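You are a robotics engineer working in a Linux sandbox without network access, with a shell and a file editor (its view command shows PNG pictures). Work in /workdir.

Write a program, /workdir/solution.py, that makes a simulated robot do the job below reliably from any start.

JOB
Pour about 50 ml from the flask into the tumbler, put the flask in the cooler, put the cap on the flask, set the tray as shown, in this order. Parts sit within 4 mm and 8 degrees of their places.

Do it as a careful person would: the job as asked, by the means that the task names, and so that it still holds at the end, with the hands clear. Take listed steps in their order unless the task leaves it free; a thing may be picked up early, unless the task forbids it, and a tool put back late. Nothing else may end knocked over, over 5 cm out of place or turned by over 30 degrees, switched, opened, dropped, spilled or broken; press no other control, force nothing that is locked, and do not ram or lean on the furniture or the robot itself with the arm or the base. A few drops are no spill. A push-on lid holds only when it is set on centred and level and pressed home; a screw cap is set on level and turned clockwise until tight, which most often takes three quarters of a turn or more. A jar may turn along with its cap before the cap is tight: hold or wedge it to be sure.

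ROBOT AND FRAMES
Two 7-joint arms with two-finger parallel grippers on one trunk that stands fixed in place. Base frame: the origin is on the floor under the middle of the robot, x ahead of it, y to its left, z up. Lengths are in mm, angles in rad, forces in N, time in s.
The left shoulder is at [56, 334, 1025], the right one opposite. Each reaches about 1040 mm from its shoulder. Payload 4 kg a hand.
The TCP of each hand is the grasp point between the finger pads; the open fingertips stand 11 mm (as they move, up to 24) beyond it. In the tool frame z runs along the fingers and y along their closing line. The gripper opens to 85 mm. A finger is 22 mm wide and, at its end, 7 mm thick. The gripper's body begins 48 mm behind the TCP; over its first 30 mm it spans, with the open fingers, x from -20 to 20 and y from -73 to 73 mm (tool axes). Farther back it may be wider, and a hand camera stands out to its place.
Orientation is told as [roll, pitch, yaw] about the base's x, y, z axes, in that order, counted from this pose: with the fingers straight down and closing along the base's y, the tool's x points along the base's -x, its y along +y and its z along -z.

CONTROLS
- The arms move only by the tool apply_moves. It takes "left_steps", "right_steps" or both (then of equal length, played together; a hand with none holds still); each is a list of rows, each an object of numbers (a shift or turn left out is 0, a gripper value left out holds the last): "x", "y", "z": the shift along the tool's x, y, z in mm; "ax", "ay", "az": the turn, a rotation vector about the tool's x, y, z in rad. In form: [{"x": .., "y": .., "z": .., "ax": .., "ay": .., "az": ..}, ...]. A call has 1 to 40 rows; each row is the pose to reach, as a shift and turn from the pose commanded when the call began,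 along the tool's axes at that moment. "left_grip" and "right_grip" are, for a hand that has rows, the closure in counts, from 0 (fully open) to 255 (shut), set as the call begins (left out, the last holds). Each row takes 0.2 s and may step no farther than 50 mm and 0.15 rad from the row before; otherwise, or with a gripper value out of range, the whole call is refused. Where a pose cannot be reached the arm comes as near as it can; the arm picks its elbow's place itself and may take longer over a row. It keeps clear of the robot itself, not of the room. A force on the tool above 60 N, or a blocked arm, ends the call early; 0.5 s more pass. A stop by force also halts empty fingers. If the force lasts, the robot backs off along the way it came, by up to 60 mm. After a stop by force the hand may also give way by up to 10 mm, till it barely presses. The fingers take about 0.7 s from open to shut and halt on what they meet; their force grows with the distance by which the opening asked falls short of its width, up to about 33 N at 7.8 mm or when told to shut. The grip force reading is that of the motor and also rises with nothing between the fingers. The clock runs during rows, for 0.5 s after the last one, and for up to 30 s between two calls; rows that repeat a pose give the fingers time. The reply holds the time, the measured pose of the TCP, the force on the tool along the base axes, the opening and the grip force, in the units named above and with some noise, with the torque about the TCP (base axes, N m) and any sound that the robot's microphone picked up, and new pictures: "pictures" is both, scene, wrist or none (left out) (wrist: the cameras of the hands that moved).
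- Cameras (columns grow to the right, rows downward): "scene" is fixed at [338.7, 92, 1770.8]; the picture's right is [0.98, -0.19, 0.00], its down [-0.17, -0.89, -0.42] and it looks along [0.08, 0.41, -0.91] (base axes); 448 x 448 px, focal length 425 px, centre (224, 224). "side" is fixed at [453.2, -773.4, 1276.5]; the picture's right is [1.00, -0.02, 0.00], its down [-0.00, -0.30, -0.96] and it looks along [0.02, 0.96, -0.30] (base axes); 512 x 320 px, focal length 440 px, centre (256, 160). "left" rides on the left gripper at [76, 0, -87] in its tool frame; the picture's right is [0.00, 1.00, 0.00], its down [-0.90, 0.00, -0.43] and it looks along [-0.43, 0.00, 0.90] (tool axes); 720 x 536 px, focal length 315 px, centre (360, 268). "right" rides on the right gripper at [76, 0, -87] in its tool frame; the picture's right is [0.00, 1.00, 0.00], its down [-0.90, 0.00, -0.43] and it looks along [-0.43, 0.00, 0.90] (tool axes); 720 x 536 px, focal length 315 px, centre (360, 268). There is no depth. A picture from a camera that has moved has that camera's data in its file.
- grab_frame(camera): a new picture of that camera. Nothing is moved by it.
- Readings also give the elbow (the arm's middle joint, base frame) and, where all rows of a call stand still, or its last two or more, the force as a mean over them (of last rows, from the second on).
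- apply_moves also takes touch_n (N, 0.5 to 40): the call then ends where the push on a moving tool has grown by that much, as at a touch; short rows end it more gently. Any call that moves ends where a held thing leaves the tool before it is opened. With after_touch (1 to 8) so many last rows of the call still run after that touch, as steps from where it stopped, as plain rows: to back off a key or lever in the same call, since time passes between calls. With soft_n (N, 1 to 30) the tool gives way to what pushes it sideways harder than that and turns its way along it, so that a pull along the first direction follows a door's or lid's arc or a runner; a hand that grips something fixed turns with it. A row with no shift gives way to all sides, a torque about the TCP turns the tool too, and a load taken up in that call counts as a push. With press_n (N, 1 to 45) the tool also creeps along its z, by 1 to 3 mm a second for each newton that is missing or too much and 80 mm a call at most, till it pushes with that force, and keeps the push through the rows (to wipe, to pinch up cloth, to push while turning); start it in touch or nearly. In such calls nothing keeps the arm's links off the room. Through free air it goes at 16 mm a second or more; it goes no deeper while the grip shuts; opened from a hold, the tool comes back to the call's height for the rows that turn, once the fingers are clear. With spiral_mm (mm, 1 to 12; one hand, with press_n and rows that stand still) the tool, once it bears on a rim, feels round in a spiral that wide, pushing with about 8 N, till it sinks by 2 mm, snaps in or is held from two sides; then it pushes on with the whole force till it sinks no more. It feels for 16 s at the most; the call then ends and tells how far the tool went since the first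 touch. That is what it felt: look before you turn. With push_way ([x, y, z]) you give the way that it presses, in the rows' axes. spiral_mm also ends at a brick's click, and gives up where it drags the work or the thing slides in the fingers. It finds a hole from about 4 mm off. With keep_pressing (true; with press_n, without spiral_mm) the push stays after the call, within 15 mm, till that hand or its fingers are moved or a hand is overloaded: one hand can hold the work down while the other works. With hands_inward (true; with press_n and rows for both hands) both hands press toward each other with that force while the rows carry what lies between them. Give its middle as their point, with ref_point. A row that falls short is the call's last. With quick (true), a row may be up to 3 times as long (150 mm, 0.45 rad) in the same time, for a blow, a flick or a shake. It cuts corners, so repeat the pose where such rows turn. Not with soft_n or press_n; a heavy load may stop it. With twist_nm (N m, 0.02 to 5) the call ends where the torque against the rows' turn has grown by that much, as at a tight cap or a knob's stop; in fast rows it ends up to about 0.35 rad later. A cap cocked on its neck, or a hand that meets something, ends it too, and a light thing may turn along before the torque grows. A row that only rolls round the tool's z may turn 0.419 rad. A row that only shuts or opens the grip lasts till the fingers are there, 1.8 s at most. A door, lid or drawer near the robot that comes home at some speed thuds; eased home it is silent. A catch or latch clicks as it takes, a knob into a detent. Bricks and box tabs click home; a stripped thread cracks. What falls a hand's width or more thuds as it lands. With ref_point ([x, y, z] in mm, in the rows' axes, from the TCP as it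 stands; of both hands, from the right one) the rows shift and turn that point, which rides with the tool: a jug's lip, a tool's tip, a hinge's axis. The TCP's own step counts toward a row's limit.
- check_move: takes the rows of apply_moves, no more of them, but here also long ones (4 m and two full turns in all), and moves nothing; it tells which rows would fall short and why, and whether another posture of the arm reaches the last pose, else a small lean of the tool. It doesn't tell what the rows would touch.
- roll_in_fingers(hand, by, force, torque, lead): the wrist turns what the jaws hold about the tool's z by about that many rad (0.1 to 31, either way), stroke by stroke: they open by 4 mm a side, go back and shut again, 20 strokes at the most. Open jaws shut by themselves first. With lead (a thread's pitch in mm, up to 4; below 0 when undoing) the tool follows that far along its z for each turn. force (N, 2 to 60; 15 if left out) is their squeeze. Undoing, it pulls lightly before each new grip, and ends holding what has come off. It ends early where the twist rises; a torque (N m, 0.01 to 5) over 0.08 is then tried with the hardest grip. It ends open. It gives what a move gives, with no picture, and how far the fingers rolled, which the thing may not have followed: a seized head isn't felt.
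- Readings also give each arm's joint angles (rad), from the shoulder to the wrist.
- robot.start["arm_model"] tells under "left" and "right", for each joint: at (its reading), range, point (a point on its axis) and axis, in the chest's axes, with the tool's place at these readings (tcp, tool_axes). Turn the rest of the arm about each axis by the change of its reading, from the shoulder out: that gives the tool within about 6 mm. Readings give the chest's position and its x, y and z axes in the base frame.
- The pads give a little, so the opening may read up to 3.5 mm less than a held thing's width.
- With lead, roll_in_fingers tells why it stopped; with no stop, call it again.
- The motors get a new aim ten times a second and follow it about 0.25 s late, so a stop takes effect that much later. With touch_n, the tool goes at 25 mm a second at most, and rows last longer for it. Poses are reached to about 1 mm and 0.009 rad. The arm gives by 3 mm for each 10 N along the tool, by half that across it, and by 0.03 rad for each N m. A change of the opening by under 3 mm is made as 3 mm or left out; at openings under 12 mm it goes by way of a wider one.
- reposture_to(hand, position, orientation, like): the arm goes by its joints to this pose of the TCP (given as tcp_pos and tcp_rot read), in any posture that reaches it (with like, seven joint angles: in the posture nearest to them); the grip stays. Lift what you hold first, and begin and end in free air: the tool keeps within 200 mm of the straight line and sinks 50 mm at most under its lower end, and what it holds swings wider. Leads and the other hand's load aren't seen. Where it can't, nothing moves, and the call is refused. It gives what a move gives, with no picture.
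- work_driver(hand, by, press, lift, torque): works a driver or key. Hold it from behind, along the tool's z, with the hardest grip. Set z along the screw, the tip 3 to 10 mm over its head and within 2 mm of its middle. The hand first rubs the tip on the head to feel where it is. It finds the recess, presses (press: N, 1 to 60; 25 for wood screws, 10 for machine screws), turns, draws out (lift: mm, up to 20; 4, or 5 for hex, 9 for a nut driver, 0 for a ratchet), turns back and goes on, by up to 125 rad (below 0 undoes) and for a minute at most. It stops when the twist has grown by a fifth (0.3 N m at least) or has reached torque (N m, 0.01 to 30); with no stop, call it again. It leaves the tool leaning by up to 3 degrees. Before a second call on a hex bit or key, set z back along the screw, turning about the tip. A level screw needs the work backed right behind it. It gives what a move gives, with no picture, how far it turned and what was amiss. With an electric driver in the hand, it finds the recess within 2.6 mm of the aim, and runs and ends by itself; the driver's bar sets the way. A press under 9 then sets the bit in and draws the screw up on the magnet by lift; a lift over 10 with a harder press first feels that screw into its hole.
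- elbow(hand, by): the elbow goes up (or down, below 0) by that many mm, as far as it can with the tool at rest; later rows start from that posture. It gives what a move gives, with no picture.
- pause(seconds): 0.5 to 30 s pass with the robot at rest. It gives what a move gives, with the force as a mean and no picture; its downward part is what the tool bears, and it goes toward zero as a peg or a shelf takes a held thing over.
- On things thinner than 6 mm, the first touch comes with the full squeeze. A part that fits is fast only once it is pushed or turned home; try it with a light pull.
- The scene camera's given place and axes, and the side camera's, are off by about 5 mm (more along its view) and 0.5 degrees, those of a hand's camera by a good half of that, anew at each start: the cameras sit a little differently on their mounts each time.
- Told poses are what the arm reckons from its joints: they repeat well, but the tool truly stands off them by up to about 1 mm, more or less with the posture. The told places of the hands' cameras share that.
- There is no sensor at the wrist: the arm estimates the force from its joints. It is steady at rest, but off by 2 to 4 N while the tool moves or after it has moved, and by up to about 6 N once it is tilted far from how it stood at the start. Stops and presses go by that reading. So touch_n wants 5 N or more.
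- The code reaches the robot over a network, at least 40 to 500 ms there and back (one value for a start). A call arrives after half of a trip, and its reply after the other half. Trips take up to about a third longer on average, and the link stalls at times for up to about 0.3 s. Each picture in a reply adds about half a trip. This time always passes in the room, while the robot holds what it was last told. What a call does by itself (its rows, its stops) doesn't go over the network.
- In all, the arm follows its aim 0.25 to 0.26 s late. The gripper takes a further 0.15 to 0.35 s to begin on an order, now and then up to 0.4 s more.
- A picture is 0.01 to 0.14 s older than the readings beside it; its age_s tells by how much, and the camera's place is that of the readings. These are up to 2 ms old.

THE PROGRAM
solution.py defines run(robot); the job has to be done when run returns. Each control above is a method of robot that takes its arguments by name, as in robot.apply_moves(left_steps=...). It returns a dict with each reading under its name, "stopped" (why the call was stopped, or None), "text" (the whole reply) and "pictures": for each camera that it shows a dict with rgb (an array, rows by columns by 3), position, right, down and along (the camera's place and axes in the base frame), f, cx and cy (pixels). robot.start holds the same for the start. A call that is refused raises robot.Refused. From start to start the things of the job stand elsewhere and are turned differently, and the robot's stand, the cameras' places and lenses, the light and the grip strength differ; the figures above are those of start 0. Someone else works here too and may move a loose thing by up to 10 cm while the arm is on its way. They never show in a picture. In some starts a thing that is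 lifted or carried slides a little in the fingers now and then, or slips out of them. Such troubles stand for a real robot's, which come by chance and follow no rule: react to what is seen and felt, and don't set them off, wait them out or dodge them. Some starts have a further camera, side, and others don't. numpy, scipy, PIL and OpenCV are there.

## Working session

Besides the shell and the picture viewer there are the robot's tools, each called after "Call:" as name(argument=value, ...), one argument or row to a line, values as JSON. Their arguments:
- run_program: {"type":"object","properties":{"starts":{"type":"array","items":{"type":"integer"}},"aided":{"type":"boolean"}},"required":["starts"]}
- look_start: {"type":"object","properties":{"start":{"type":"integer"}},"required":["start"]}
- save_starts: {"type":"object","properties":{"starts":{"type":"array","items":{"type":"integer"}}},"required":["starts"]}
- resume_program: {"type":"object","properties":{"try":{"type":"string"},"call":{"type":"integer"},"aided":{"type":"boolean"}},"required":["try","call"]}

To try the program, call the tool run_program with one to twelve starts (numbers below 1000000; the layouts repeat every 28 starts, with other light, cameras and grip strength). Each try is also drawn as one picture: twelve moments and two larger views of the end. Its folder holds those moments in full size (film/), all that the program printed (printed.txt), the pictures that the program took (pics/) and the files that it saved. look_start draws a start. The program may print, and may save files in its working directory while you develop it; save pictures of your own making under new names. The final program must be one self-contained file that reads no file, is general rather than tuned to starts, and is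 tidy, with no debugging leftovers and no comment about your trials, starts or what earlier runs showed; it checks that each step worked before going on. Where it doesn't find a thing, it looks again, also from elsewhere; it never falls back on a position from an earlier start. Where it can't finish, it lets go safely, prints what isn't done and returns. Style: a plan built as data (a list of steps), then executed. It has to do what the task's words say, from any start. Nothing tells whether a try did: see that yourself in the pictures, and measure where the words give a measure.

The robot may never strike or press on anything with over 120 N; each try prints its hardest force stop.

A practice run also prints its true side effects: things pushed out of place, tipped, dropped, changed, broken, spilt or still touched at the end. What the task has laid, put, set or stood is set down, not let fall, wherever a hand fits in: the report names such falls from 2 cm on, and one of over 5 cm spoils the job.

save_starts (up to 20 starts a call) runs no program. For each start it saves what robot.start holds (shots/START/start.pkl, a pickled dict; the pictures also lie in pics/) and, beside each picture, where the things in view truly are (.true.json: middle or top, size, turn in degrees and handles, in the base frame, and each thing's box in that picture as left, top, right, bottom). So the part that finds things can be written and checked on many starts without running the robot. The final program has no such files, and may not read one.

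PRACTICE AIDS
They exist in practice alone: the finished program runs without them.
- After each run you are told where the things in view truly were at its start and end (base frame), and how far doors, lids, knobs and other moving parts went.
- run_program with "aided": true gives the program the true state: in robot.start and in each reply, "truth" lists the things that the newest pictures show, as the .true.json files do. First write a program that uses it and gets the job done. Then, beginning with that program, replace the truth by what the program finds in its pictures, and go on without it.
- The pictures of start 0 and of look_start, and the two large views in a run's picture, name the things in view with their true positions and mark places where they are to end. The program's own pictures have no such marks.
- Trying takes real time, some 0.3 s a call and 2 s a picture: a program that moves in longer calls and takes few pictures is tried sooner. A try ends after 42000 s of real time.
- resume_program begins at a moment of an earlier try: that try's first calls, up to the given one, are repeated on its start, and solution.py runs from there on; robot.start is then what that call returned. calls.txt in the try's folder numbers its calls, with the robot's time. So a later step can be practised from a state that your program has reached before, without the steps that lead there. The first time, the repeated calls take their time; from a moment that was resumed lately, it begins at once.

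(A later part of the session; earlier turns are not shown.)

View /workdir/tmp/v.png

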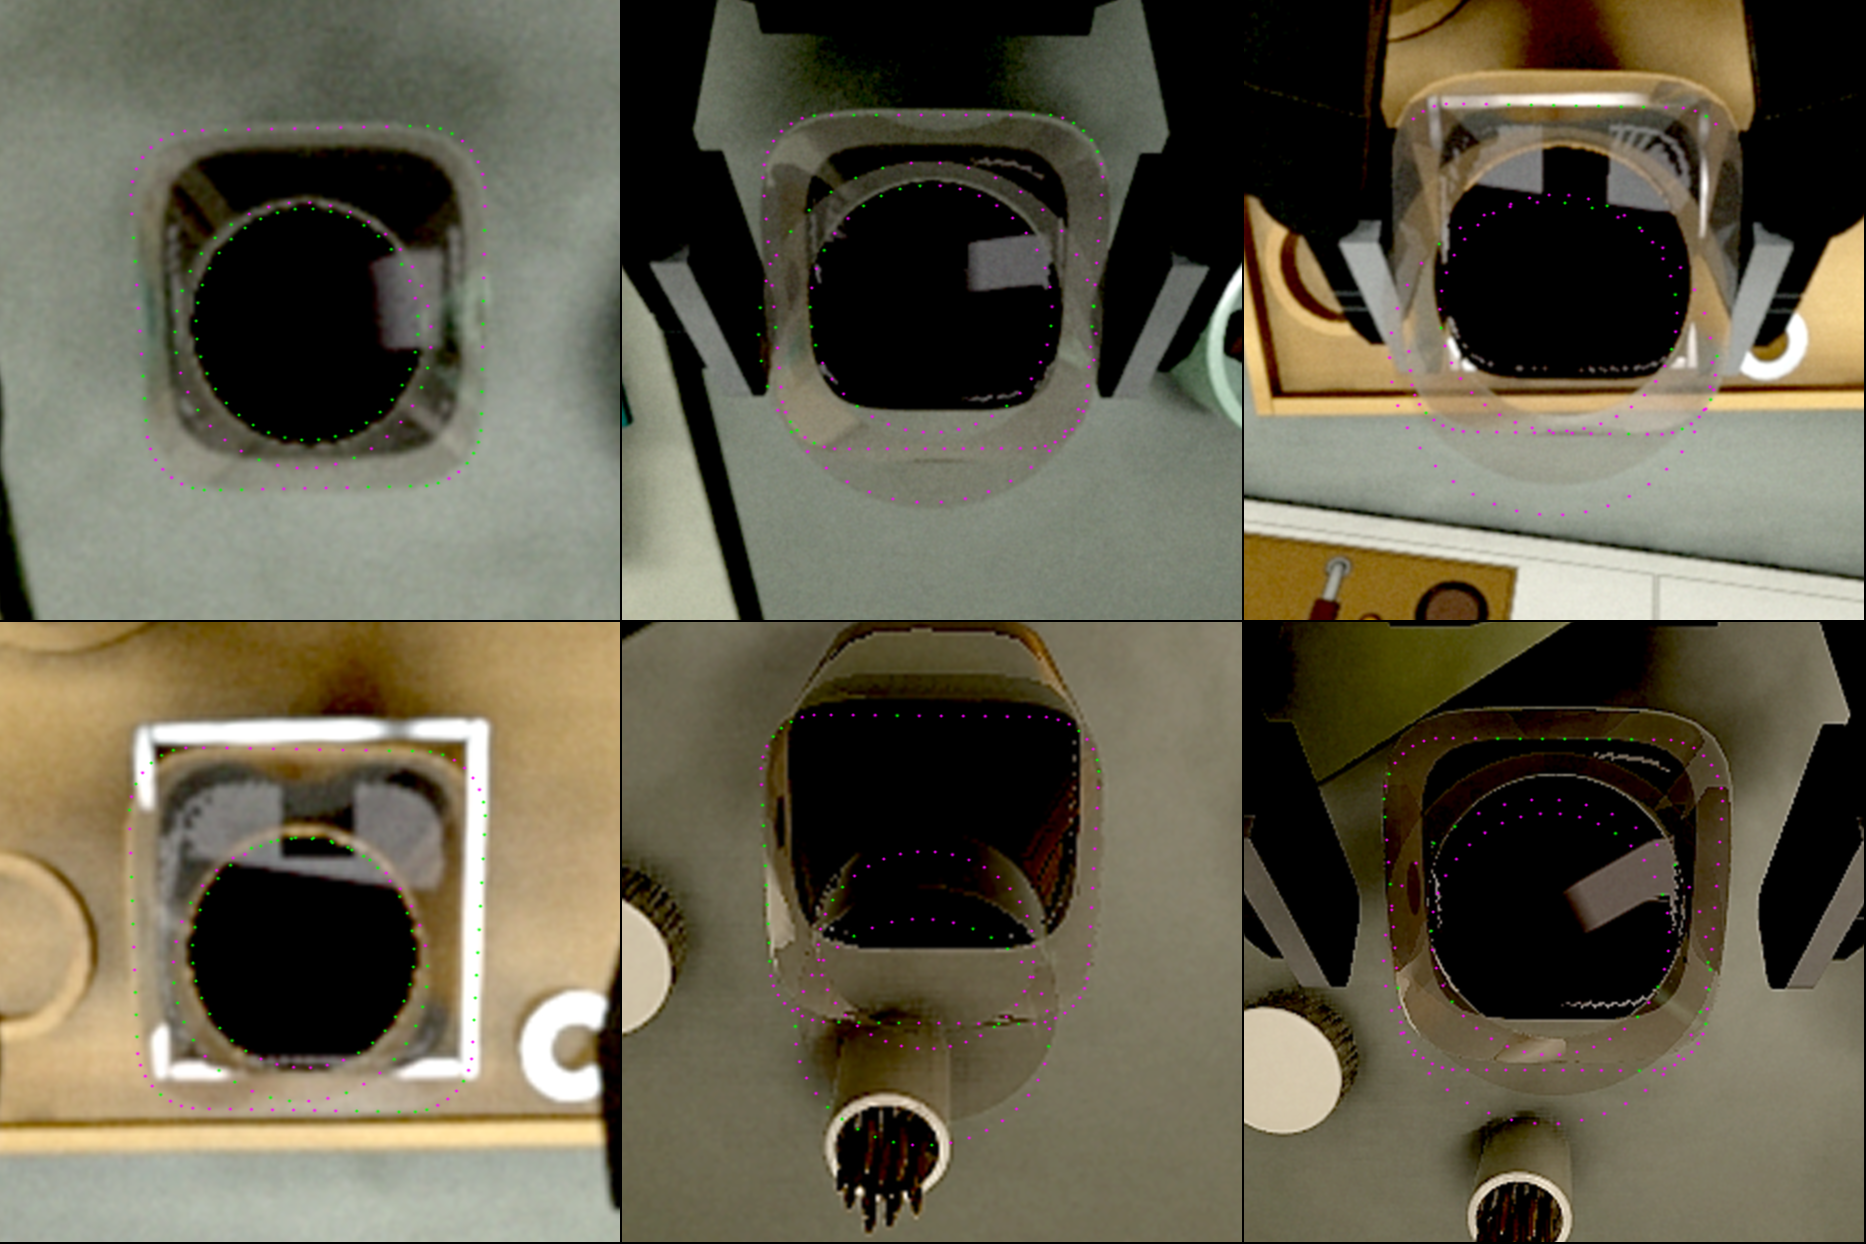

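```bash
cd /workdir && ls && wc -l src/*.py && cat src/a_geom.py src/b_shapes.py
```

```text
ba.py
ba2.py
ba3.py
c1.py
c2.py
c3.py
c4.py
c5.py
c6.py
c7.py
c8.py
col1.py
dev.py
ex1.py
ex2.py
ex3.py
lg.py
lib0.py
meas.py
mont.py
pics
runs
shots
solution.py
src
start0
t_dbg.py
t_prec.py
t_run.py
t_survey.py
tmp
truth.py
vw.py
  233 src/a_geom.py
  104 src/b_shapes.py
  202 src/c_fit.py
  130 src/d_find.py
  250 src/e_motion.py
  164 src/f_scene.py
  181 src/g_job.py
   28 src/z_plan.py
 1292 total
import functools
import itertools
from typing import NamedTuple

import cv2
import numpy as np
from scipy.spatial.transform import Rotation

# ---------------------------------------------------------------- geometry

TABLE = 740.0
UP = np.array([0.0, 0.0, 1.0])


def unit(v):
    return v / (np.linalg.norm(v, axis=-1, keepdims=True) + 1e-12)


def wrap(angle):
    return (angle + np.pi) % (2 * np.pi) - np.pi


def frame(pos=(0, 0, 0), rot=(0, 0, 0)):
    """A 4 x 4 pose from a position and a rotation vector or matrix."""
    pose = np.eye(4)
    rot = np.asarray(rot, float)
    pose[:3, :3] = rot if rot.ndim == 2 else cv2.Rodrigues(rot)[0]
    pose[:3, 3] = pos
    return pose


def upright(x, y, z, yaw=0.0):
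    return frame((x, y, z), (0, 0, yaw))


def inverse(pose):
    return frame(-pose[:3, :3].T @ pose[:3, 3], pose[:3, :3].T)


def apply(pose, points):
    return np.asarray(points, float) @ pose[:3, :3].T + pose[:3, 3]


def unapply(pose, points):
    return (np.asarray(points, float) - pose[:3, 3]) @ pose[:3, :3]


def shifted(pose, by):
    return frame(by) @ pose


def raised(pose, height):
    return shifted(pose, UP * height)


def turned(pose, rotvec, pivot):
    return frame(pivot, rotvec) @ frame(-np.asarray(pivot)) @ pose


def rotvec_of(matrix):
    return Rotation.from_matrix(matrix[:3, :3]).as_rotvec()


def yaw_of(pose):
    return np.arctan2(pose[1, 0], pose[0, 0])


def tilt_of(pose):
    return np.arccos(np.clip(pose[2, 2], -1, 1))


def gap(a, b):
    return np.linalg.norm(a[:3, 3] - b[:3, 3])


class Prism:
    """A rounded rectangle (half sides `half`, corner radius `r`) drawn out from z0 to z1.

    With no sides it is a cylinder or cone, with no radius a box, with a `wall` hollow.
    `edges` names the lines that show in a picture: t top, i inner top, f inner foot,
    b bottom, s sides. In capitals they show only where a dark wall meets a bright level face.
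    d is the rim of a dark top.
    """

    def __init__(self, z0, z1, r=0.0, r_top=None, half=(0, 0), wall=None, at=(0, 0), rot=(0, 0, 0),
                 lift=0.0, edges="tbs", clear=False):
        self.z0, self.z1, self.r = z0, z1, r
        self.slope = 0.0 if r_top is None else (r_top - r) / (z1 - z0)
        self.half = np.array(half, float)
        self.wall, self.edges, self.clear = wall, edges, clear
        self.pose = frame((*at, lift), rot)
        self.middle = apply(self.pose, (0, 0, (z0 + z1) / 2))
        self.reach = np.hypot(np.hypot(*half) + max(r, r_top or 0), (z1 - z0) / 2)
        self.core, self.normal = self._contour()

    def _contour(self):
        core, normal = [], []
        signs = np.array([(1, 1), (-1, 1), (-1, -1), (1, -1), (1, 1)])
        for k in range(4):
            a, b = signs[k] * self.half, signs[k + 1] * self.half
            count = int(np.ceil(self.r ** 0.5 * 2.5))
            for t in (np.arange(count) + 0.5) / max(count, 1):
                core.append(a)
                normal.append((k + t) * np.pi / 2)
            count = int(np.linalg.norm(b - a) ** 0.7 * 0.9)
            for t in (np.arange(count) + 0.5) / max(count, 1):
                core.append(a + t * (b - a))
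                normal.append((k + 1) * np.pi / 2)
        normal = np.array(normal)
        return np.c_[core, np.zeros(len(core))], np.c_[np.cos(normal), np.sin(normal), 0 * normal]

    def radius(self, z):
        return self.r + self.slope * (z - self.z0)

    def ring(self, z, inset=0.0):
        return self.core + self.normal * (self.radius(z) - inset) + UP * z

    def outside(self, p):
        qx, qy = np.abs(p[..., 0]) - self.half[0], np.abs(p[..., 1]) - self.half[1]
        flat = np.hypot(np.maximum(qx, 0), np.maximum(qy, 0)) + np.minimum(np.maximum(qx, qy), 0)
        return flat - self.radius(np.clip(p[..., 2], self.z0, self.z1))

    def distance(self, points):
        """Signed distance of points (in the owner's frame) from the solid."""
        p = unapply(self.pose, points)
        side = self.outside(p)
        if self.wall:
            side = np.maximum(side, -side - self.wall)
        end = np.maximum(self.z0 - p[..., 2], p[..., 2] - self.z1)
        return np.hypot(np.maximum(side, 0), np.maximum(end, 0)) + np.minimum(np.maximum(side, end), 0)

    def hides(self, points, eye, margin):
        """Which points the solid, grown by margin, hides from the eye."""
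        p = unapply(self.pose, points)
        d = unapply(self.pose, eye) - p
        dz = np.where(np.abs(d[:, 2]) < 1e-6, 1e-6, d[:, 2])
        ta, tb = (self.z0 - margin - p[:, 2]) / dz, (self.z1 + margin - p[:, 2]) / dz
        t0, t1 = np.maximum(np.minimum(ta, tb), 0), np.minimum(np.maximum(ta, tb), 1)
        flat = np.hypot(d[:, 0], d[:, 1]) + 1e-9
        nearest = -(p[:, 0] * d[:, 0] + p[:, 1] * d[:, 1]) / flat ** 2
        span = (np.hypot(*self.half) + margin + 1) / flat
        lo, hi = np.clip(nearest - span, t0, t1), np.clip(nearest + span, t0, t1)
        t = np.c_[t0, t1, lo[:, None] + (hi - lo)[:, None] * np.linspace(0, 1, 9 if self.half.any() else 3)]
        side = self.outside(p[:, None] + t[..., None] * d[:, None])
        hit = (t1 > t0) & (side.min(1) < margin)
        return hit & (side.max(1) > -self.wall - margin) if self.wall else hit

    def lines(self, eye):
        """Rows of (point, tangent, way to the brighter side or 0) on the lines seen from the eye."""
        eye = unapply(self.pose, eye)
        along = np.cross(UP, self.normal)
        out = []
        for code in self.edges.replace("s", ""):
            inner, top = code in "iIfF", code in "tTiId"
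            p = self.ring(self.z1 if top else self.z0, self.wall if inner else 0)
            outward = -self.normal if inner else self.normal
            facing = ((outward - UP * self.slope) * unit(eye - p)).sum(1)
            if code.isupper():
                keep, bright = facing > 0.12, -outward if top else outward
            else:
                open_end = eye[2] > self.z1 if top else eye[2] < self.z0
                keep, bright = (facing > 0) | open_end | self.clear, outward * (code == "d")
            out.append(np.c_[p, along, bright][keep])
        if "s" in self.edges:
            count = max(2, int((self.z1 - self.z0) ** 0.7))
            z = self.z0 + (np.arange(count) + 0.5) / count * (self.z1 - self.z0)
            for corner in {(sx * self.half[0], sy * self.half[1]) for sx in (1, -1) for sy in (1, -1)}:
                d = eye[:2] - corner
                cosine = self.radius(eye[2]) / np.linalg.norm(d)
                for sign in (1, -1) if abs(cosine) < 0.98 else ():
                    angle = np.arctan2(d[1], d[0]) + sign * np.arccos(cosine)
                    n = np.array([np.cos(angle), np.sin(angle), 0])
                    if (n[:2] * corner >= 0).all():
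                        p = np.array([*corner, 0]) + n * self.radius(z)[:, None] + UP * z[:, None]
                        out.append(np.c_[p, 0 * p + unit(UP + n * self.slope), 0 * p])
        rows = np.vstack(out + [np.zeros((0, 9))])
        rot = self.pose[:3, :3].T
        return np.c_[apply(self.pose, rows[:, :3]), rows[:, 3:6] @ rot, rows[:, 6:] @ rot]

    def skin(self, spacing):
        """Points spread over the outer wall."""
        ring = np.arange(0, len(self.core), max(1, int(spacing / 3)))
        heights = np.linspace(self.z0, self.z1, int((self.z1 - self.z0) / spacing) + 2)
        return apply(self.pose, np.vstack([self.ring(z)[ring] for z in heights]))


class Body:
    """A rigid thing made of prisms, and where it is."""

    def __init__(self, kind, parts, pose):
        self.kind, self.parts, self.pose = kind, parts, pose

    @property
    def pos(self):
        return self.pose[:3, 3]

    def at(self, pose):
        return Body(self.kind, self.parts, pose)

    def distance(self, points, within=30.0):
        """Distance of each point from the body, capped at `within`."""
        p = unapply(self.pose, points)
        out = np.full(p.shape[:-1], within)
        for part in self.parts:
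            near = ((p - part.middle) ** 2).sum(-1) < (part.reach + within) ** 2
            if near.any():
                out[near] = np.minimum(out[near], part.distance(p[near]))
        return out

    def hides(self, points, eye, margin):
        p, eye = unapply(self.pose, points), unapply(self.pose, eye)
        ray = unit(p - eye)
        hidden = np.zeros(len(p), bool)
        for part in self.parts:
            to = part.middle - eye
            near = (to @ to - (ray @ to) ** 2 < (part.reach + 3) ** 2) & ~hidden
            if not part.clear and near.any():
                hidden[near] = part.hides(p[near], eye, margin)
        return hidden

    def lines(self, eye, others=()):
        """The body's lines in the base frame, without what it or the others hide."""
        local_eye = unapply(self.pose, eye)
        rows = np.vstack([part.lines(local_eye) for part in self.parts])
        rot = self.pose[:3, :3].T
        rows = np.c_[apply(self.pose, rows[:, :3]), rows[:, 3:6] @ rot, rows[:, 6:] @ rot]
        rows = rows[~self.hides(rows[:, :3], eye, -0.25)]
        for other in others:
            rows = rows[~other.hides(rows[:, :3], eye, 1.5)]
        return rows

    def skin(self, spacing=9.0):
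        return np.vstack([part.skin(spacing) for part in self.parts])


# ---------------------------------------------------------------- the things and the hand

FLOOR = 8.0
SEATS = {"near saucer": (-98.0, -41.0), "far saucer": (-98.0, 41.0), "pot": (100.0, -40.0),
         "picks": (115.0, 48.0), "cooler": (52.0, 40.0), "near tube": (-37.0, -24.0),
         "far tube": (-37.0, 24.0), "handle": (0.0, 0.0)}
LEG = 68.0


def tray_parts():
    parts = [Prism(0, FLOOR, half=(145, 90), edges=""),
             Prism(FLOOR, 17, half=(145, 90), wall=5, edges="tIF"),
             Prism(FLOOR, 40, half=(31, 31), wall=3, at=SEATS["cooler"], edges="t"),
             Prism(FLOOR, 20, 17.7, wall=3.4, at=SEATS["picks"], edges="TIFB")]
    parts += [Prism(FLOOR, 13, 34.4, wall=4.5, at=SEATS[seat], edges="TIFB")
              for seat in ("near saucer", "far saucer", "pot")]
    parts += [Prism(FLOOR, 36, 8.85, wall=4.95, at=SEATS[seat], edges="tisb") for seat in ("near tube", "far tube")]
    parts += [Prism(FLOOR, 26, 9.95, wall=4.5, at=(0, y), edges="ti") for y in (-LEG, LEG)]
    return parts


def rod(a, b, r=0.0, **shape):
    """A prism from a to b, which differ in y and z only."""
    a, b = np.array(a, float), np.array(b, float)
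    return Prism(0, np.linalg.norm(b - a), r, at=a[:2], lift=a[2],
                 rot=(np.arctan2(a[1] - b[1], b[2] - a[2]), 0, 0), **shape)


def handle_parts():
    parts = [rod((0, -42, 165), (0, 42, 165), 10.3)]
    for side in (1, -1):
        bend = [(0, side * (44 + 24 * np.cos(a)), 141 + 24 * np.sin(a)) for a in np.linspace(0, np.pi / 2, 5)]
        parts.append(Prism(0, 141, 4.7, at=(0, side * LEG), edges="sb"))
        parts += [rod(a, b, 4.7, edges="s") for a, b in zip(bend, bend[1:])]
    return parts


SHAPES = {
    "tray": tray_parts(),
    "neighbours": [Prism(0, 140, half=(150, 300), at=(x, 0)) for x in (-635, 635)]
    + [Prism(0, 280, half=(150, 120), at=(x, 180)) for x in (-635, 635)] + [Prism(0, 900, half=(800, 50), at=(0, 305))],
    "unexplored": [Prism(0, 185, half=(700, 400)), Prism(0, 280, half=(700, 150), at=(0, 340))]
    + [Prism(0, 280, half=(150, 150), at=(x, 200)) for x in (-610, 610)],
    "table": [Prism(-20, 0, 30, half=(430, 195), edges="t")],
    "leaflet": [rod((0, 0.5, 0.5), (0, 134, 264.5), half=(210, 0.5)),
                Prism(0, 240, half=(208, 32), at=(0, 160), edges=""), Prism(0, 120, half=(208, 32), at=(0, 96), edges="")],
    "flask": [Prism(0, 90, 9, half=(16, 16), edges="", clear=True), Prism(90, 116, 27, 14, edges="", clear=True),
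              Prism(116, 138, 14, edges="", clear=True)],
    "juice": [Prism(-1, 0, 7.5, half=(16, 16), edges="d", clear=True)],
    "saucer": [Prism(0, 12, 28.7, edges="bs"), Prism(12, 15.6, 28.7, wall=3.3, edges="tI")],
    "cup": [Prism(0, 67.6, 22.6, 27, edges="tbs")],
    "tumbler": [Prism(0, 57, 22.6, 26.2, edges="", clear=True), Prism(57, 65.6, 26.5, wall=0.3, edges="tb", clear=True),
                Prism(65.6, 68, 26.7, edges="", clear=True)],
    "pot": [Prism(0, 36, 28.5, wall=3.1, edges="tisb")],
    "lid": [Prism(0, 6.5, 25, edges=""), Prism(6.5, 11.4, 28.6), Prism(11.4, 19, 5.8, edges="s"),
            Prism(19, 30, 8.6, edges="ts")],
    "picks": [Prism(0, 39.3, 13.5, edges="tsb"), Prism(39.3, 58, 8, edges="")],
    "cap": [Prism(0, 16.5, 18.4)],
    "stirrer": [Prism(0, 88, 3.25, edges="sb"), Prism(88, 106.4, 6.1)],
    "handle": handle_parts(),
    "block": [Prism(0, 32, half=(38, 85))],
}


def make(kind, pose):
    return Body(kind, SHAPES[kind], pose)


def filled_flask(pose, level, neck=False):
    """The glass hardly shows: the flask is known by the top of its juice and, from above, by its neck."""
    marks = [Prism(level - 1, level, 7.5, half=(16, 16), edges="d", clear=True)]
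    marks += [Prism(115, 116, 13.9, edges="d", clear=True)] * neck
    return Body("flask", SHAPES["flask"] + marks, pose)


def fingertip(opening):
    """How far the fingertips stand beyond the TCP."""
    return 11 + 57 * (np.sqrt(1 - (opening / 114 - 0.1045) ** 2) - 0.767)


@functools.cache
def hand_parts(opening):
    """The gripper as its own camera sees it, in the tool frame."""
    tip, y = fingertip(opening), opening / 2
    parts = [Prism(-100, -47, half=(9, 22), edges=""), Prism(-100, -68, half=(15, 42), edges="")]
    for side in (1, -1):
        parts += [Prism(tip - 37.5, tip, half=(11, 3.5), at=(0, side * (y + 3.5))),
                  Prism(tip - 38, tip - 6, half=(9, 3.5), at=(0, side * (y + 10.5)), edges=""),
                  Prism(tip - 51, tip - 36, half=(14, 14), at=(0, side * (y + 16)), edges=""),
                  rod((0, side * (y + 24), tip - 44), (0, side * (54 + y * 0.27), -70 - y * 0.45), half=(14, 7), edges=""),
                  rod((0, side * (y + 7), tip - 40), (0, side * 13, -84), half=(19.5, 7), edges="")]
    return parts


@functools.cache
def hand_skin(opening):
    """Points on the gripper, its camera and the wrist, in the tool frame."""
    gripper = [part.skin(7.0) for part in hand_parts(opening)]
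    rear = [Prism(-119, -82, half=(14, 19), at=(-41, 0)), Prism(-113, -81, half=(17, 13), at=(84, 0)),
            Prism(-125, -105, half=(17, 6), at=(52, 0)), Prism(-166, -138, half=(22, 46), at=(58, 0)),
            Prism(-230, -100, 39), Prism(-355, -230, 50)]
    return np.vstack(gripper + [part.skin(14.0) for part in rear])
```

```bash
cd /workdir && cat src/c_fit.py src/d_find.py
```

```text
# ---------------------------------------------------------------- fitting shapes to pictures

CLOUD = np.vstack([np.zeros(6), np.random.default_rng(0).uniform(-1, 1, (1500, 6))])


def tool_pose(reading, hand):
    rot = Rotation.from_euler("xyz", reading[hand + "_tcp_rot"]).as_matrix() @ np.diag([-1.0, 1.0, -1.0])
    return frame(reading[hand + "_tcp_pos"], rot)


class Camera:
    """What is learnt about a camera: the error of its mount, and the table's colour in its pictures."""

    def __init__(self):
        self.mount, self.grey = np.eye(4), None


class View:
    """A picture with its camera's place, and the hand that stands in it."""

    def __init__(self, picture, camera, hand=None):
        self.rgb = np.asarray(picture["rgb"])
        self.smooth = cv2.GaussianBlur(np.sqrt(self.rgb.astype(np.float32) / 255), (0, 0), 0.7)
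        axes = np.array([picture[k] for k in ("right", "down", "along")], float).T
        self.told = frame(picture["position"], Rotation.from_matrix(axes).as_matrix())
        self.camera, self.hand = camera, hand
        self.f, self.centre = picture["f"], np.array([picture["cx"], picture["cy"]]) - 0.5

    def tones(self):
        """Lightness, red less green and green less blue, all as logarithms."""
        r, g, b = np.moveaxis(2 * np.log(self.smooth + 0.02), -1, 0)
        return np.dstack([(r + g + b) / 3, r - g, g - b])

    @property
    def pose(self):
        return self.told @ self.camera.mount

    @property
    def eye(self):
        return self.pose[:3, 3]

    def project(self, points):
        p = unapply(self.pose, points)
        return self.centre + self.f * p[..., :2] / np.maximum(p[..., 2:], 1e-3)

    def shows(self, pixels, border=3):
        return ((pixels > border) & (pixels < np.array(self.rgb.shape[1::-1]) - 1 - border)).all(-1)

    def uncovered(self, bodies):
        """1 for the pixels that neither the hand nor these bodies cover."""
        mask = np.ones(self.rgb.shape[:2], np.uint8)
        for body in list(bodies) + ([self.hand] if self.hand else []):
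            for part in body.parts:
                points = apply(body.pose, part.skin(20.0))
                pixels = self.project(points[unapply(self.pose, points)[:, 2] > 15])
                if len(pixels) > 2 and not part.clear:
                    cv2.fillConvexPoly(mask, cv2.convexHull(pixels.astype(np.int32)), 0)
        return np.pad(cv2.erode(mask, np.ones((5, 5)))[1:-1, 1:-1], 1).astype(np.float32)

    def sample(self, image, pixels):
        pixels = pixels.astype(np.float32)
        return cv2.remap(image, pixels[..., 0], pixels[..., 1], cv2.INTER_LINEAR, borderMode=cv2.BORDER_REPLICATE)


class Trace:
    """A body's lines in one view, with the strength of the picture's edges across them."""

    STEP = 0.5

    def __init__(self, view, body, others, reach, select=None):
        rows = body.lines(view.eye, list(others) + ([view.hand] if view.hand else []))
        if select:
            rows = rows[select(rows)]
        rows = rows[view.shows(view.project(rows[:, :3]))]
        self.view, self.points = view, rows[:, :3]
        self.pixels = view.project(self.points)
        along = unit(view.project(self.points + rows[:, 3:6] * 0.1) - self.pixels)
        self.normal = along[:, ::-1] * (1, -1)
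        self.bright = np.sign(((view.project(self.points + rows[:, 6:] * 0.1) - self.pixels) * self.normal).sum(1))
        camera = view.pose
        p = unapply(camera, self.points)
        slope = np.c_[self.normal, -(self.normal * p[:, :2]).sum(1) / p[:, 2]] * view.f / p[:, 2:]
        self.push = slope @ camera[:3, :3].T
        self.scale = view.f / p[:, 2]
        count = int(np.ceil(reach / self.STEP)) + 2
        self.offsets = np.arange(-count, count + 1) * self.STEP
        self.strength = np.zeros((len(rows), len(self.offsets)))
        if len(rows):
            line = self.pixels[:, None] + self.offsets[:, None] * self.normal[:, None]
            profile = sum(view.sample(view.smooth, line + along[:, None] * k) for k in (-1, 0, 1)) / 3
            change = np.gradient(profile, self.STEP, axis=1)
            light = change.mean(-1)
            strength = np.sqrt(light ** 2 + 4 * change.var(-1))
            self.strength = np.where(self.bright[:, None] * light < 0, 0, strength)

    def __len__(self):
        return len(self.points)

    def jacobian(self, pivot):
        """Pixels across each line for a shift of the body and for a turn about the pivot."""
        return np.c_[self.push, np.cross(self.points - pivot, self.push)]

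    def match(self, spread):
        """Offset and weight of the likeliest edge across each point."""
        s = self.strength
        peak = (s[:, 1:-1] >= s[:, :-2]) & (s[:, 1:-1] > s[:, 2:])
        merit = peak * np.minimum(s[:, 1:-1], 0.04) * np.exp(-0.5 * (self.offsets[1:-1] / spread) ** 2)
        best = merit.argmax(1) + 1
        a, b, c = (s[np.arange(len(s)), best + k] for k in (-1, 0, 1))
        offset = self.offsets[best] + self.STEP * np.clip(0.5 * (a - c) / (a - 2 * b + c - 1e-9), -1, 1)
        return offset, (merit.max(1) > 0) * np.clip((b - 0.004) / 0.012, 0, 1)


def solve_step(jacobian, offset, weight, sigma, so_far, spread):
    """A robust least-squares step, with each value drawn back to 0 as by its sigma."""
    prior = 1 / np.maximum(sigma, 1e-7) ** 2
    step = np.zeros(len(sigma))
    for _ in range(4):
        w = weight / (1 + ((offset - jacobian @ step) / (0.5 * spread)) ** 2) ** 2
        normal = (jacobian.T * w) @ jacobian + np.diag(prior)
        step = np.linalg.solve(normal, jacobian.T @ (w * offset) - prior * so_far)
    return step, normal


def support(traces):
    """The share of the traced points that have an edge close by."""
    found = 0.0
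    for trace in traces:
        offset, weight = trace.match(1.5)
        found += (weight * np.exp(-0.5 * (offset / 0.9) ** 2)).sum()
    return found / (sum(map(len, traces)) + 8)


def fit(body, views, sigma, others=(), axes=np.eye(3), pivot=None, reach=4.0):
    """Move a body onto the edges in the views; gives it and its support.

    sigma tells how far it may shift along and turn about the axes (through the pivot).
    """
    pivot = body.pos if pivot is None else pivot
    sigma, total = np.array(sigma, float), np.zeros(6)
    free = sigma > 0
    basis = np.kron(np.eye(2), axes)[:, free]
    start = body.pose
    scales = [view.f / np.linalg.norm(view.eye - body.pos) for view in views]
    for spread in (None, 2.0, 1.5, 1.0, 1.0, 0.8):
        traces = [Trace(view, body, others, 1.5 * reach * scale if spread is None else 4)
                  for view, scale in zip(views, scales)]
        traces = [trace for trace in traces if len(trace) > 3]
        if not traces:
            return body, 0.0
        jacobians = [trace.jacobian(pivot + axes @ total[:3]) @ basis for trace in traces]
        if spread is None:
            total[free] = best_guess(traces, jacobians, sigma[free], reach)
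        else:
            offset, weight = np.hstack([trace.match(spread) for trace in traces])
            total[free] += solve_step(np.vstack(jacobians), offset, weight, sigma[free], total[free], spread)[0]
        body = body.at(shifted(turned(start, axes @ total[3:], pivot), axes @ total[:3]))
    return body, support([Trace(trace.view, body, others, 3) for trace in traces])


def best_guess(traces, jacobians, sigma, reach):
    """The step, out of a cloud of steps, that puts the lines on the strongest edges."""
    lever = np.sqrt((np.vstack(jacobians) ** 2).mean(0)) / np.mean([trace.scale.mean() for trace in traces])
    span = np.minimum(2 * sigma, reach / np.maximum(1.5 * lever, 1e-6))
    steps = CLOUD[:, :len(sigma)] * span
    merit = -0.01 * ((steps / sigma) ** 2).sum(1) * sum(map(len, traces))
    for trace, jacobian in zip(traces, jacobians):
        s = np.clip(trace.strength / 0.03, 0, 1)
        s = cv2.GaussianBlur(s.astype(np.float32), (0, 1), 1.5)
        every = max(1, len(trace) // 150)
        index = np.clip(np.rint((steps @ jacobian[::every].T - trace.offsets[0]) / trace.STEP), 0, s.shape[1] - 1)
        merit += every * s[np.arange(0, len(s), every), index.astype(int)].sum(1)
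    return steps[merit.argmax()]


def calibrate(tray, views):
    """Fit the tray and the mounts of the cameras together; gives the tray and its support."""
    cameras = list(dict.fromkeys(view.camera for view in views))
    sigma = np.r_[4, 4, 0.01, 0.001, 0.001, 0.03, [3, 3, 3, 0.006, 0.006, 0.006] * len(cameras),
                  [0.3, 0.3, 0.3, 0.0005, 0.0005, 0.0005] * len(views)]
    total = np.zeros(len(sigma))
    for spread in (7, 6, 5, 4, 3, 2, 1.5, 1, 1):
        jacobians, matches = [], []
        for i, view in enumerate(views):
            trace = Trace(view, tray, (), 2 * spread)
            jacobian = np.zeros((len(trace), len(sigma) // 6, 6))
            own = 1 + cameras.index(view.camera)
            jacobian[:, 0] = trace.jacobian(tray.pos)
            jacobian[:, own] = -trace.jacobian(view.eye) @ np.kron(np.eye(2), view.pose[:3, :3])
            jacobian[:, 1 + len(cameras) + i] = jacobian[:, own]
            jacobians.append(jacobian.reshape(-1, len(sigma)))
            matches.append(trace.match(spread))
        step = solve_step(np.vstack(jacobians), *np.hstack(matches), sigma, total, spread)[0]
        total += step
        steps = step.reshape(-1, 2, 3)
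        tray = tray.at(shifted(turned(tray.pose, steps[0, 1], tray.pos), steps[0, 0]))
        for pose, change in zip([camera.mount for camera in cameras] + [view.told for view in views], steps[1:]):
            pose[:] = pose @ frame(*change)
    return tray, support([Trace(view, tray, (), 3) for view in views])


# ---------------------------------------------------------------- finding things by their colours

CELL = 2.0
# The range of each tone, counted from the table's.
COLOURS = {"grey": ((-0.55, 0.28), (-0.05, 0.05), (-0.07, 0.06)),
           "white": ((0.3, 2.0), (-0.04, 0.1), (-0.12, 0.08)),
           "bamboo": ((-0.5, 0.8), (0.13, 0.33), (0.16, 0.48)),
           "brown": ((-1.1, 0.1), (0.17, 0.58), (-0.06, 0.22)),
           "red": ((-1.5, -0.15), (0.22, 3.0), (-0.06, 0.45)),
           "wine": ((-4.0, -0.45), (0.03, 3.0), (-0.07, 0.25)),
           "blue": ((-4.0, 0.3), (-4.0, 0.05), (-3.0, -0.22)),
           "mint": ((-0.2, 0.9), (-0.22, -0.06), (-0.1, 0.08)),
           "yellow": ((-1.3, 0.8), (0.12, 0.5), (0.5, 5.0))}
SOFTNESS = np.array([0.15, 0.04, 0.05], np.float32)


def patch(inner, outer, half=(0, 0), at=(0, 0)):
    """Level points that lie between two distances from a point or from a rectangle's rim."""
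    step = 1.0 if max(half) < 50 else CELL
    x, y = np.meshgrid(*(np.arange(-h - max(outer, 0), h + max(outer, 0) + 0.1, step) for h in half))
    distance = Prism(0, 1, half=half).outside(np.dstack([x, y, 0 * x]))
    return np.dstack([x, y])[(distance >= inner) & (distance <= outer)] + at


# What tells each kind: (colour, weight, height, where).
SIGNS = {
    "tray": [("bamboo", 1, 12, patch(-90, -3, (145, 90))), ("bamboo", -1, 12, patch(6, 26, (145, 90)))],
    "table": [("grey", 1, 0, patch(-30, -4, (460, 225))), ("grey", -1, 0, patch(2, 12, (460, 225)))],
    "leaflet": [("white", 0.5, 8, patch(-9, 0, (208, 4), (0, 6))), ("white", -0.5, 0, patch(-9, 0, (208, 4), (0, -8))),
                ("white", 0.5, 60, np.vstack([patch(-9, 0, (4, 20), (x, 30)) for x in (-204, 204)])),
                ("white", -0.5, 60, np.vstack([patch(-9, 0, (4, 20), (x, 30)) for x in (-218, 218)]))],
    "block": [("bamboo", 1, 32, patch(-40, -2, (38, 85))), ("bamboo", -0.7, 32, patch(12, 22, (38, 85))),
              ("brown", 0.5, 170, patch(-9, 0, (6, 38), (-18, 0)))],
    "saucer": [("brown", 1, 14, patch(0, 27)), ("brown", -1, 14, patch(33, 38))],
    "lid": [("brown", 1, 11, patch(0, 27)), ("brown", -1, 11, patch(33, 38))],
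    "cup": [("blue", 1, 60, patch(23, 26)), ("blue", -0.7, 68, patch(30, 35))],
    "tumbler": [("red", 1.6, 61, patch(26, 27)), ("red", -1, 61, patch(32, 36))],
    "pot": [("mint", 1.2, 35, patch(26, 28)), ("mint", -0.7, 36, patch(32, 36))],
    "picks": [("white", 1.4, 38, patch(11.5, 13)), ("white", -0.7, 39, patch(17, 21)), ("white", -0.7, 50, patch(0, 6))],
    "cap": [("white", 1, 16, patch(0, 17)), ("white", -1, 16, patch(22, 27))],
    "juice": [("wine", 1, 0, patch(0, 22)), ("wine", -0.7, 0, patch(32, 38)), ("grey", -0.4, 0, patch(0, 22)),
              ("grey", 0.4, 0, patch(38, 46))],
    "stirrer": [("yellow", 1.2, 100, patch(0, 4.5)), ("yellow", -1, 100, patch(9, 13))],
}


def learn_grey(views, spots=None):
    """Take the table's colour from these spots on it, or else from the brighter pixels."""
    for camera in {view.camera for view in views}:
        tones = []
        for view in (view for view in views if view.camera is camera):
            free = view.uncovered(())
            if spots is None:
                low, high = np.percentile(view.tones[..., 0], (60, 85))
                tones.append(view.tones[(view.tones[..., 0] > low) & (view.tones[..., 0] < high) & (free > 0)])
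            else:
                pixels = view.project(spots)[None]
                tones.append(view.sample(view.tones, pixels)[view.sample(free, pixels) > 0.9])
        camera.grey = np.median(np.vstack(tones), axis=0)


def likeness(view, colour):
    low, high = np.array(COLOURS[colour], np.float32).T + view.camera.grey
    return np.clip(0.5 + np.minimum(view.tones - low, high - view.tones) / SOFTNESS, 0, 1).prod(-1)


def search(kind, views, middle, half, yaws=(0.0,), covers=(), count=1):
    """The best (merit, body) by colour, within `half` of the pose `middle` and turned from it by one of the yaws."""
    rim = int(max(np.linalg.norm(sign[3], axis=1).max() for sign in SIGNS[kind]) / CELL) + 2
    x, y = np.meshgrid(*(np.arange(-int(h / CELL) - rim, int(h / CELL) + rim + 1) * CELL for h in half))
    free = [view.uncovered(covers) for view in views]
    alike = {colour: [likeness(view, colour) * mask for view, mask in zip(views, free)]
             for colour in {sign[0] for sign in SIGNS[kind]}}
    layers = {}
    for colour, height in {(sign[0], sign[2]) for sign in SIGNS[kind]}:
        pixels = [view.project(apply(middle, np.dstack([x, y, 0 * x + height]))) for view in views]
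        layers[colour, height] = [sum(view.sample(image, where) for view, image, where in zip(views, images, pixels))
                                  for images in (alike[colour], free)]
    merit = np.zeros((len(yaws), *x.shape), np.float32)
    for i, yaw in enumerate(yaws):
        for colour, weight, height, points in SIGNS[kind]:
            cells = np.rint(points @ upright(0, 0, 0, yaw)[:2, :2].T / CELL).astype(int) + rim
            kernel = np.zeros((2 * rim + 1,) * 2, np.float32)
            np.add.at(kernel, (cells[:, 1], cells[:, 0]), 1 / len(cells))
            hits, seen = (cv2.filter2D(layer, -1, kernel) for layer in layers[colour, height])
            merit[i] += weight * hits / (seen + 0.2)
    inner = np.s_[rim:-rim, rim:-rim]
    best, turn, x, y = merit.max(0)[inner], merit.argmax(0)[inner], x[inner], y[inner]
    taken = np.zeros(best.shape, np.uint8)
    for body in covers:
        cells = (unapply(middle, apply(body.pose, body.skin(20.0)))[:, :2] - (x[0, 0], y[0, 0])) / CELL
        cv2.fillConvexPoly(taken, cv2.convexHull(cells.astype(np.int32)), 1)
    best[cv2.dilate(taken, np.ones((9, 9))) > 0] = -9
    out = []
    for _ in range(count):
        at = np.unravel_index(best.argmax(), best.shape)
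        out.append((float(best[at]), make(kind, middle @ upright(x[at], y[at], 0, yaws[turn[at]]))))
        best[np.hypot(x - x[at], y - y[at]) < rim * CELL * 0.7] = -9
    return out


def best_views(body, views, others, count=4):
    """The views that show most of a body."""
    def shown(view):
        points = body.lines(view.eye, [*others, view.hand] if view.hand else others)[:, :3]
        return view.shows(view.project(points)).sum() / np.linalg.norm(view.eye - body.pos)
    return sorted(views, key=shown, reverse=True)[:count]


def candidates(kind, views, middle, half, others):
    """(merit by colour, support by edges, body) for the likeliest places of a thing that stands on `middle`'s plane."""
    turns = {"block": np.arange(48) * np.pi / 24}.get(kind, (0.0,))
    if kind == "juice":
        found = [(merit, body.at(body.pose @ upright(0, 0, 0, yaw))) for level in (40, 52, 64, 76)
                 for merit, body in search(kind, views, raised(middle, level), half, turns, others, 2)
                 for yaw in (0, 0.52, 1.05)]
    else:
        found = search(kind, views, middle, half, turns, others, 5)
    sigma = (5, 5, 6 if kind == "juice" else 0, 0, 0, {"juice": 0.15, "block": 0.05}.get(kind, 0))
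    out = []
    for merit, body in found:
        if merit > 0.25:
            chosen = best_views(body, views, others)
            body, backing = fit(body, chosen, sigma, others, reach=7.0)
            rival = {"saucer": "lid", "lid": "saucer"}.get(kind)
            if not rival or fit(make(rival, body.pose), chosen, sigma, others)[1] < backing:
                out.append((merit, backing, body))
    return sorted(out, key=lambda choice: -choice[0] - 2 * choice[1])
```

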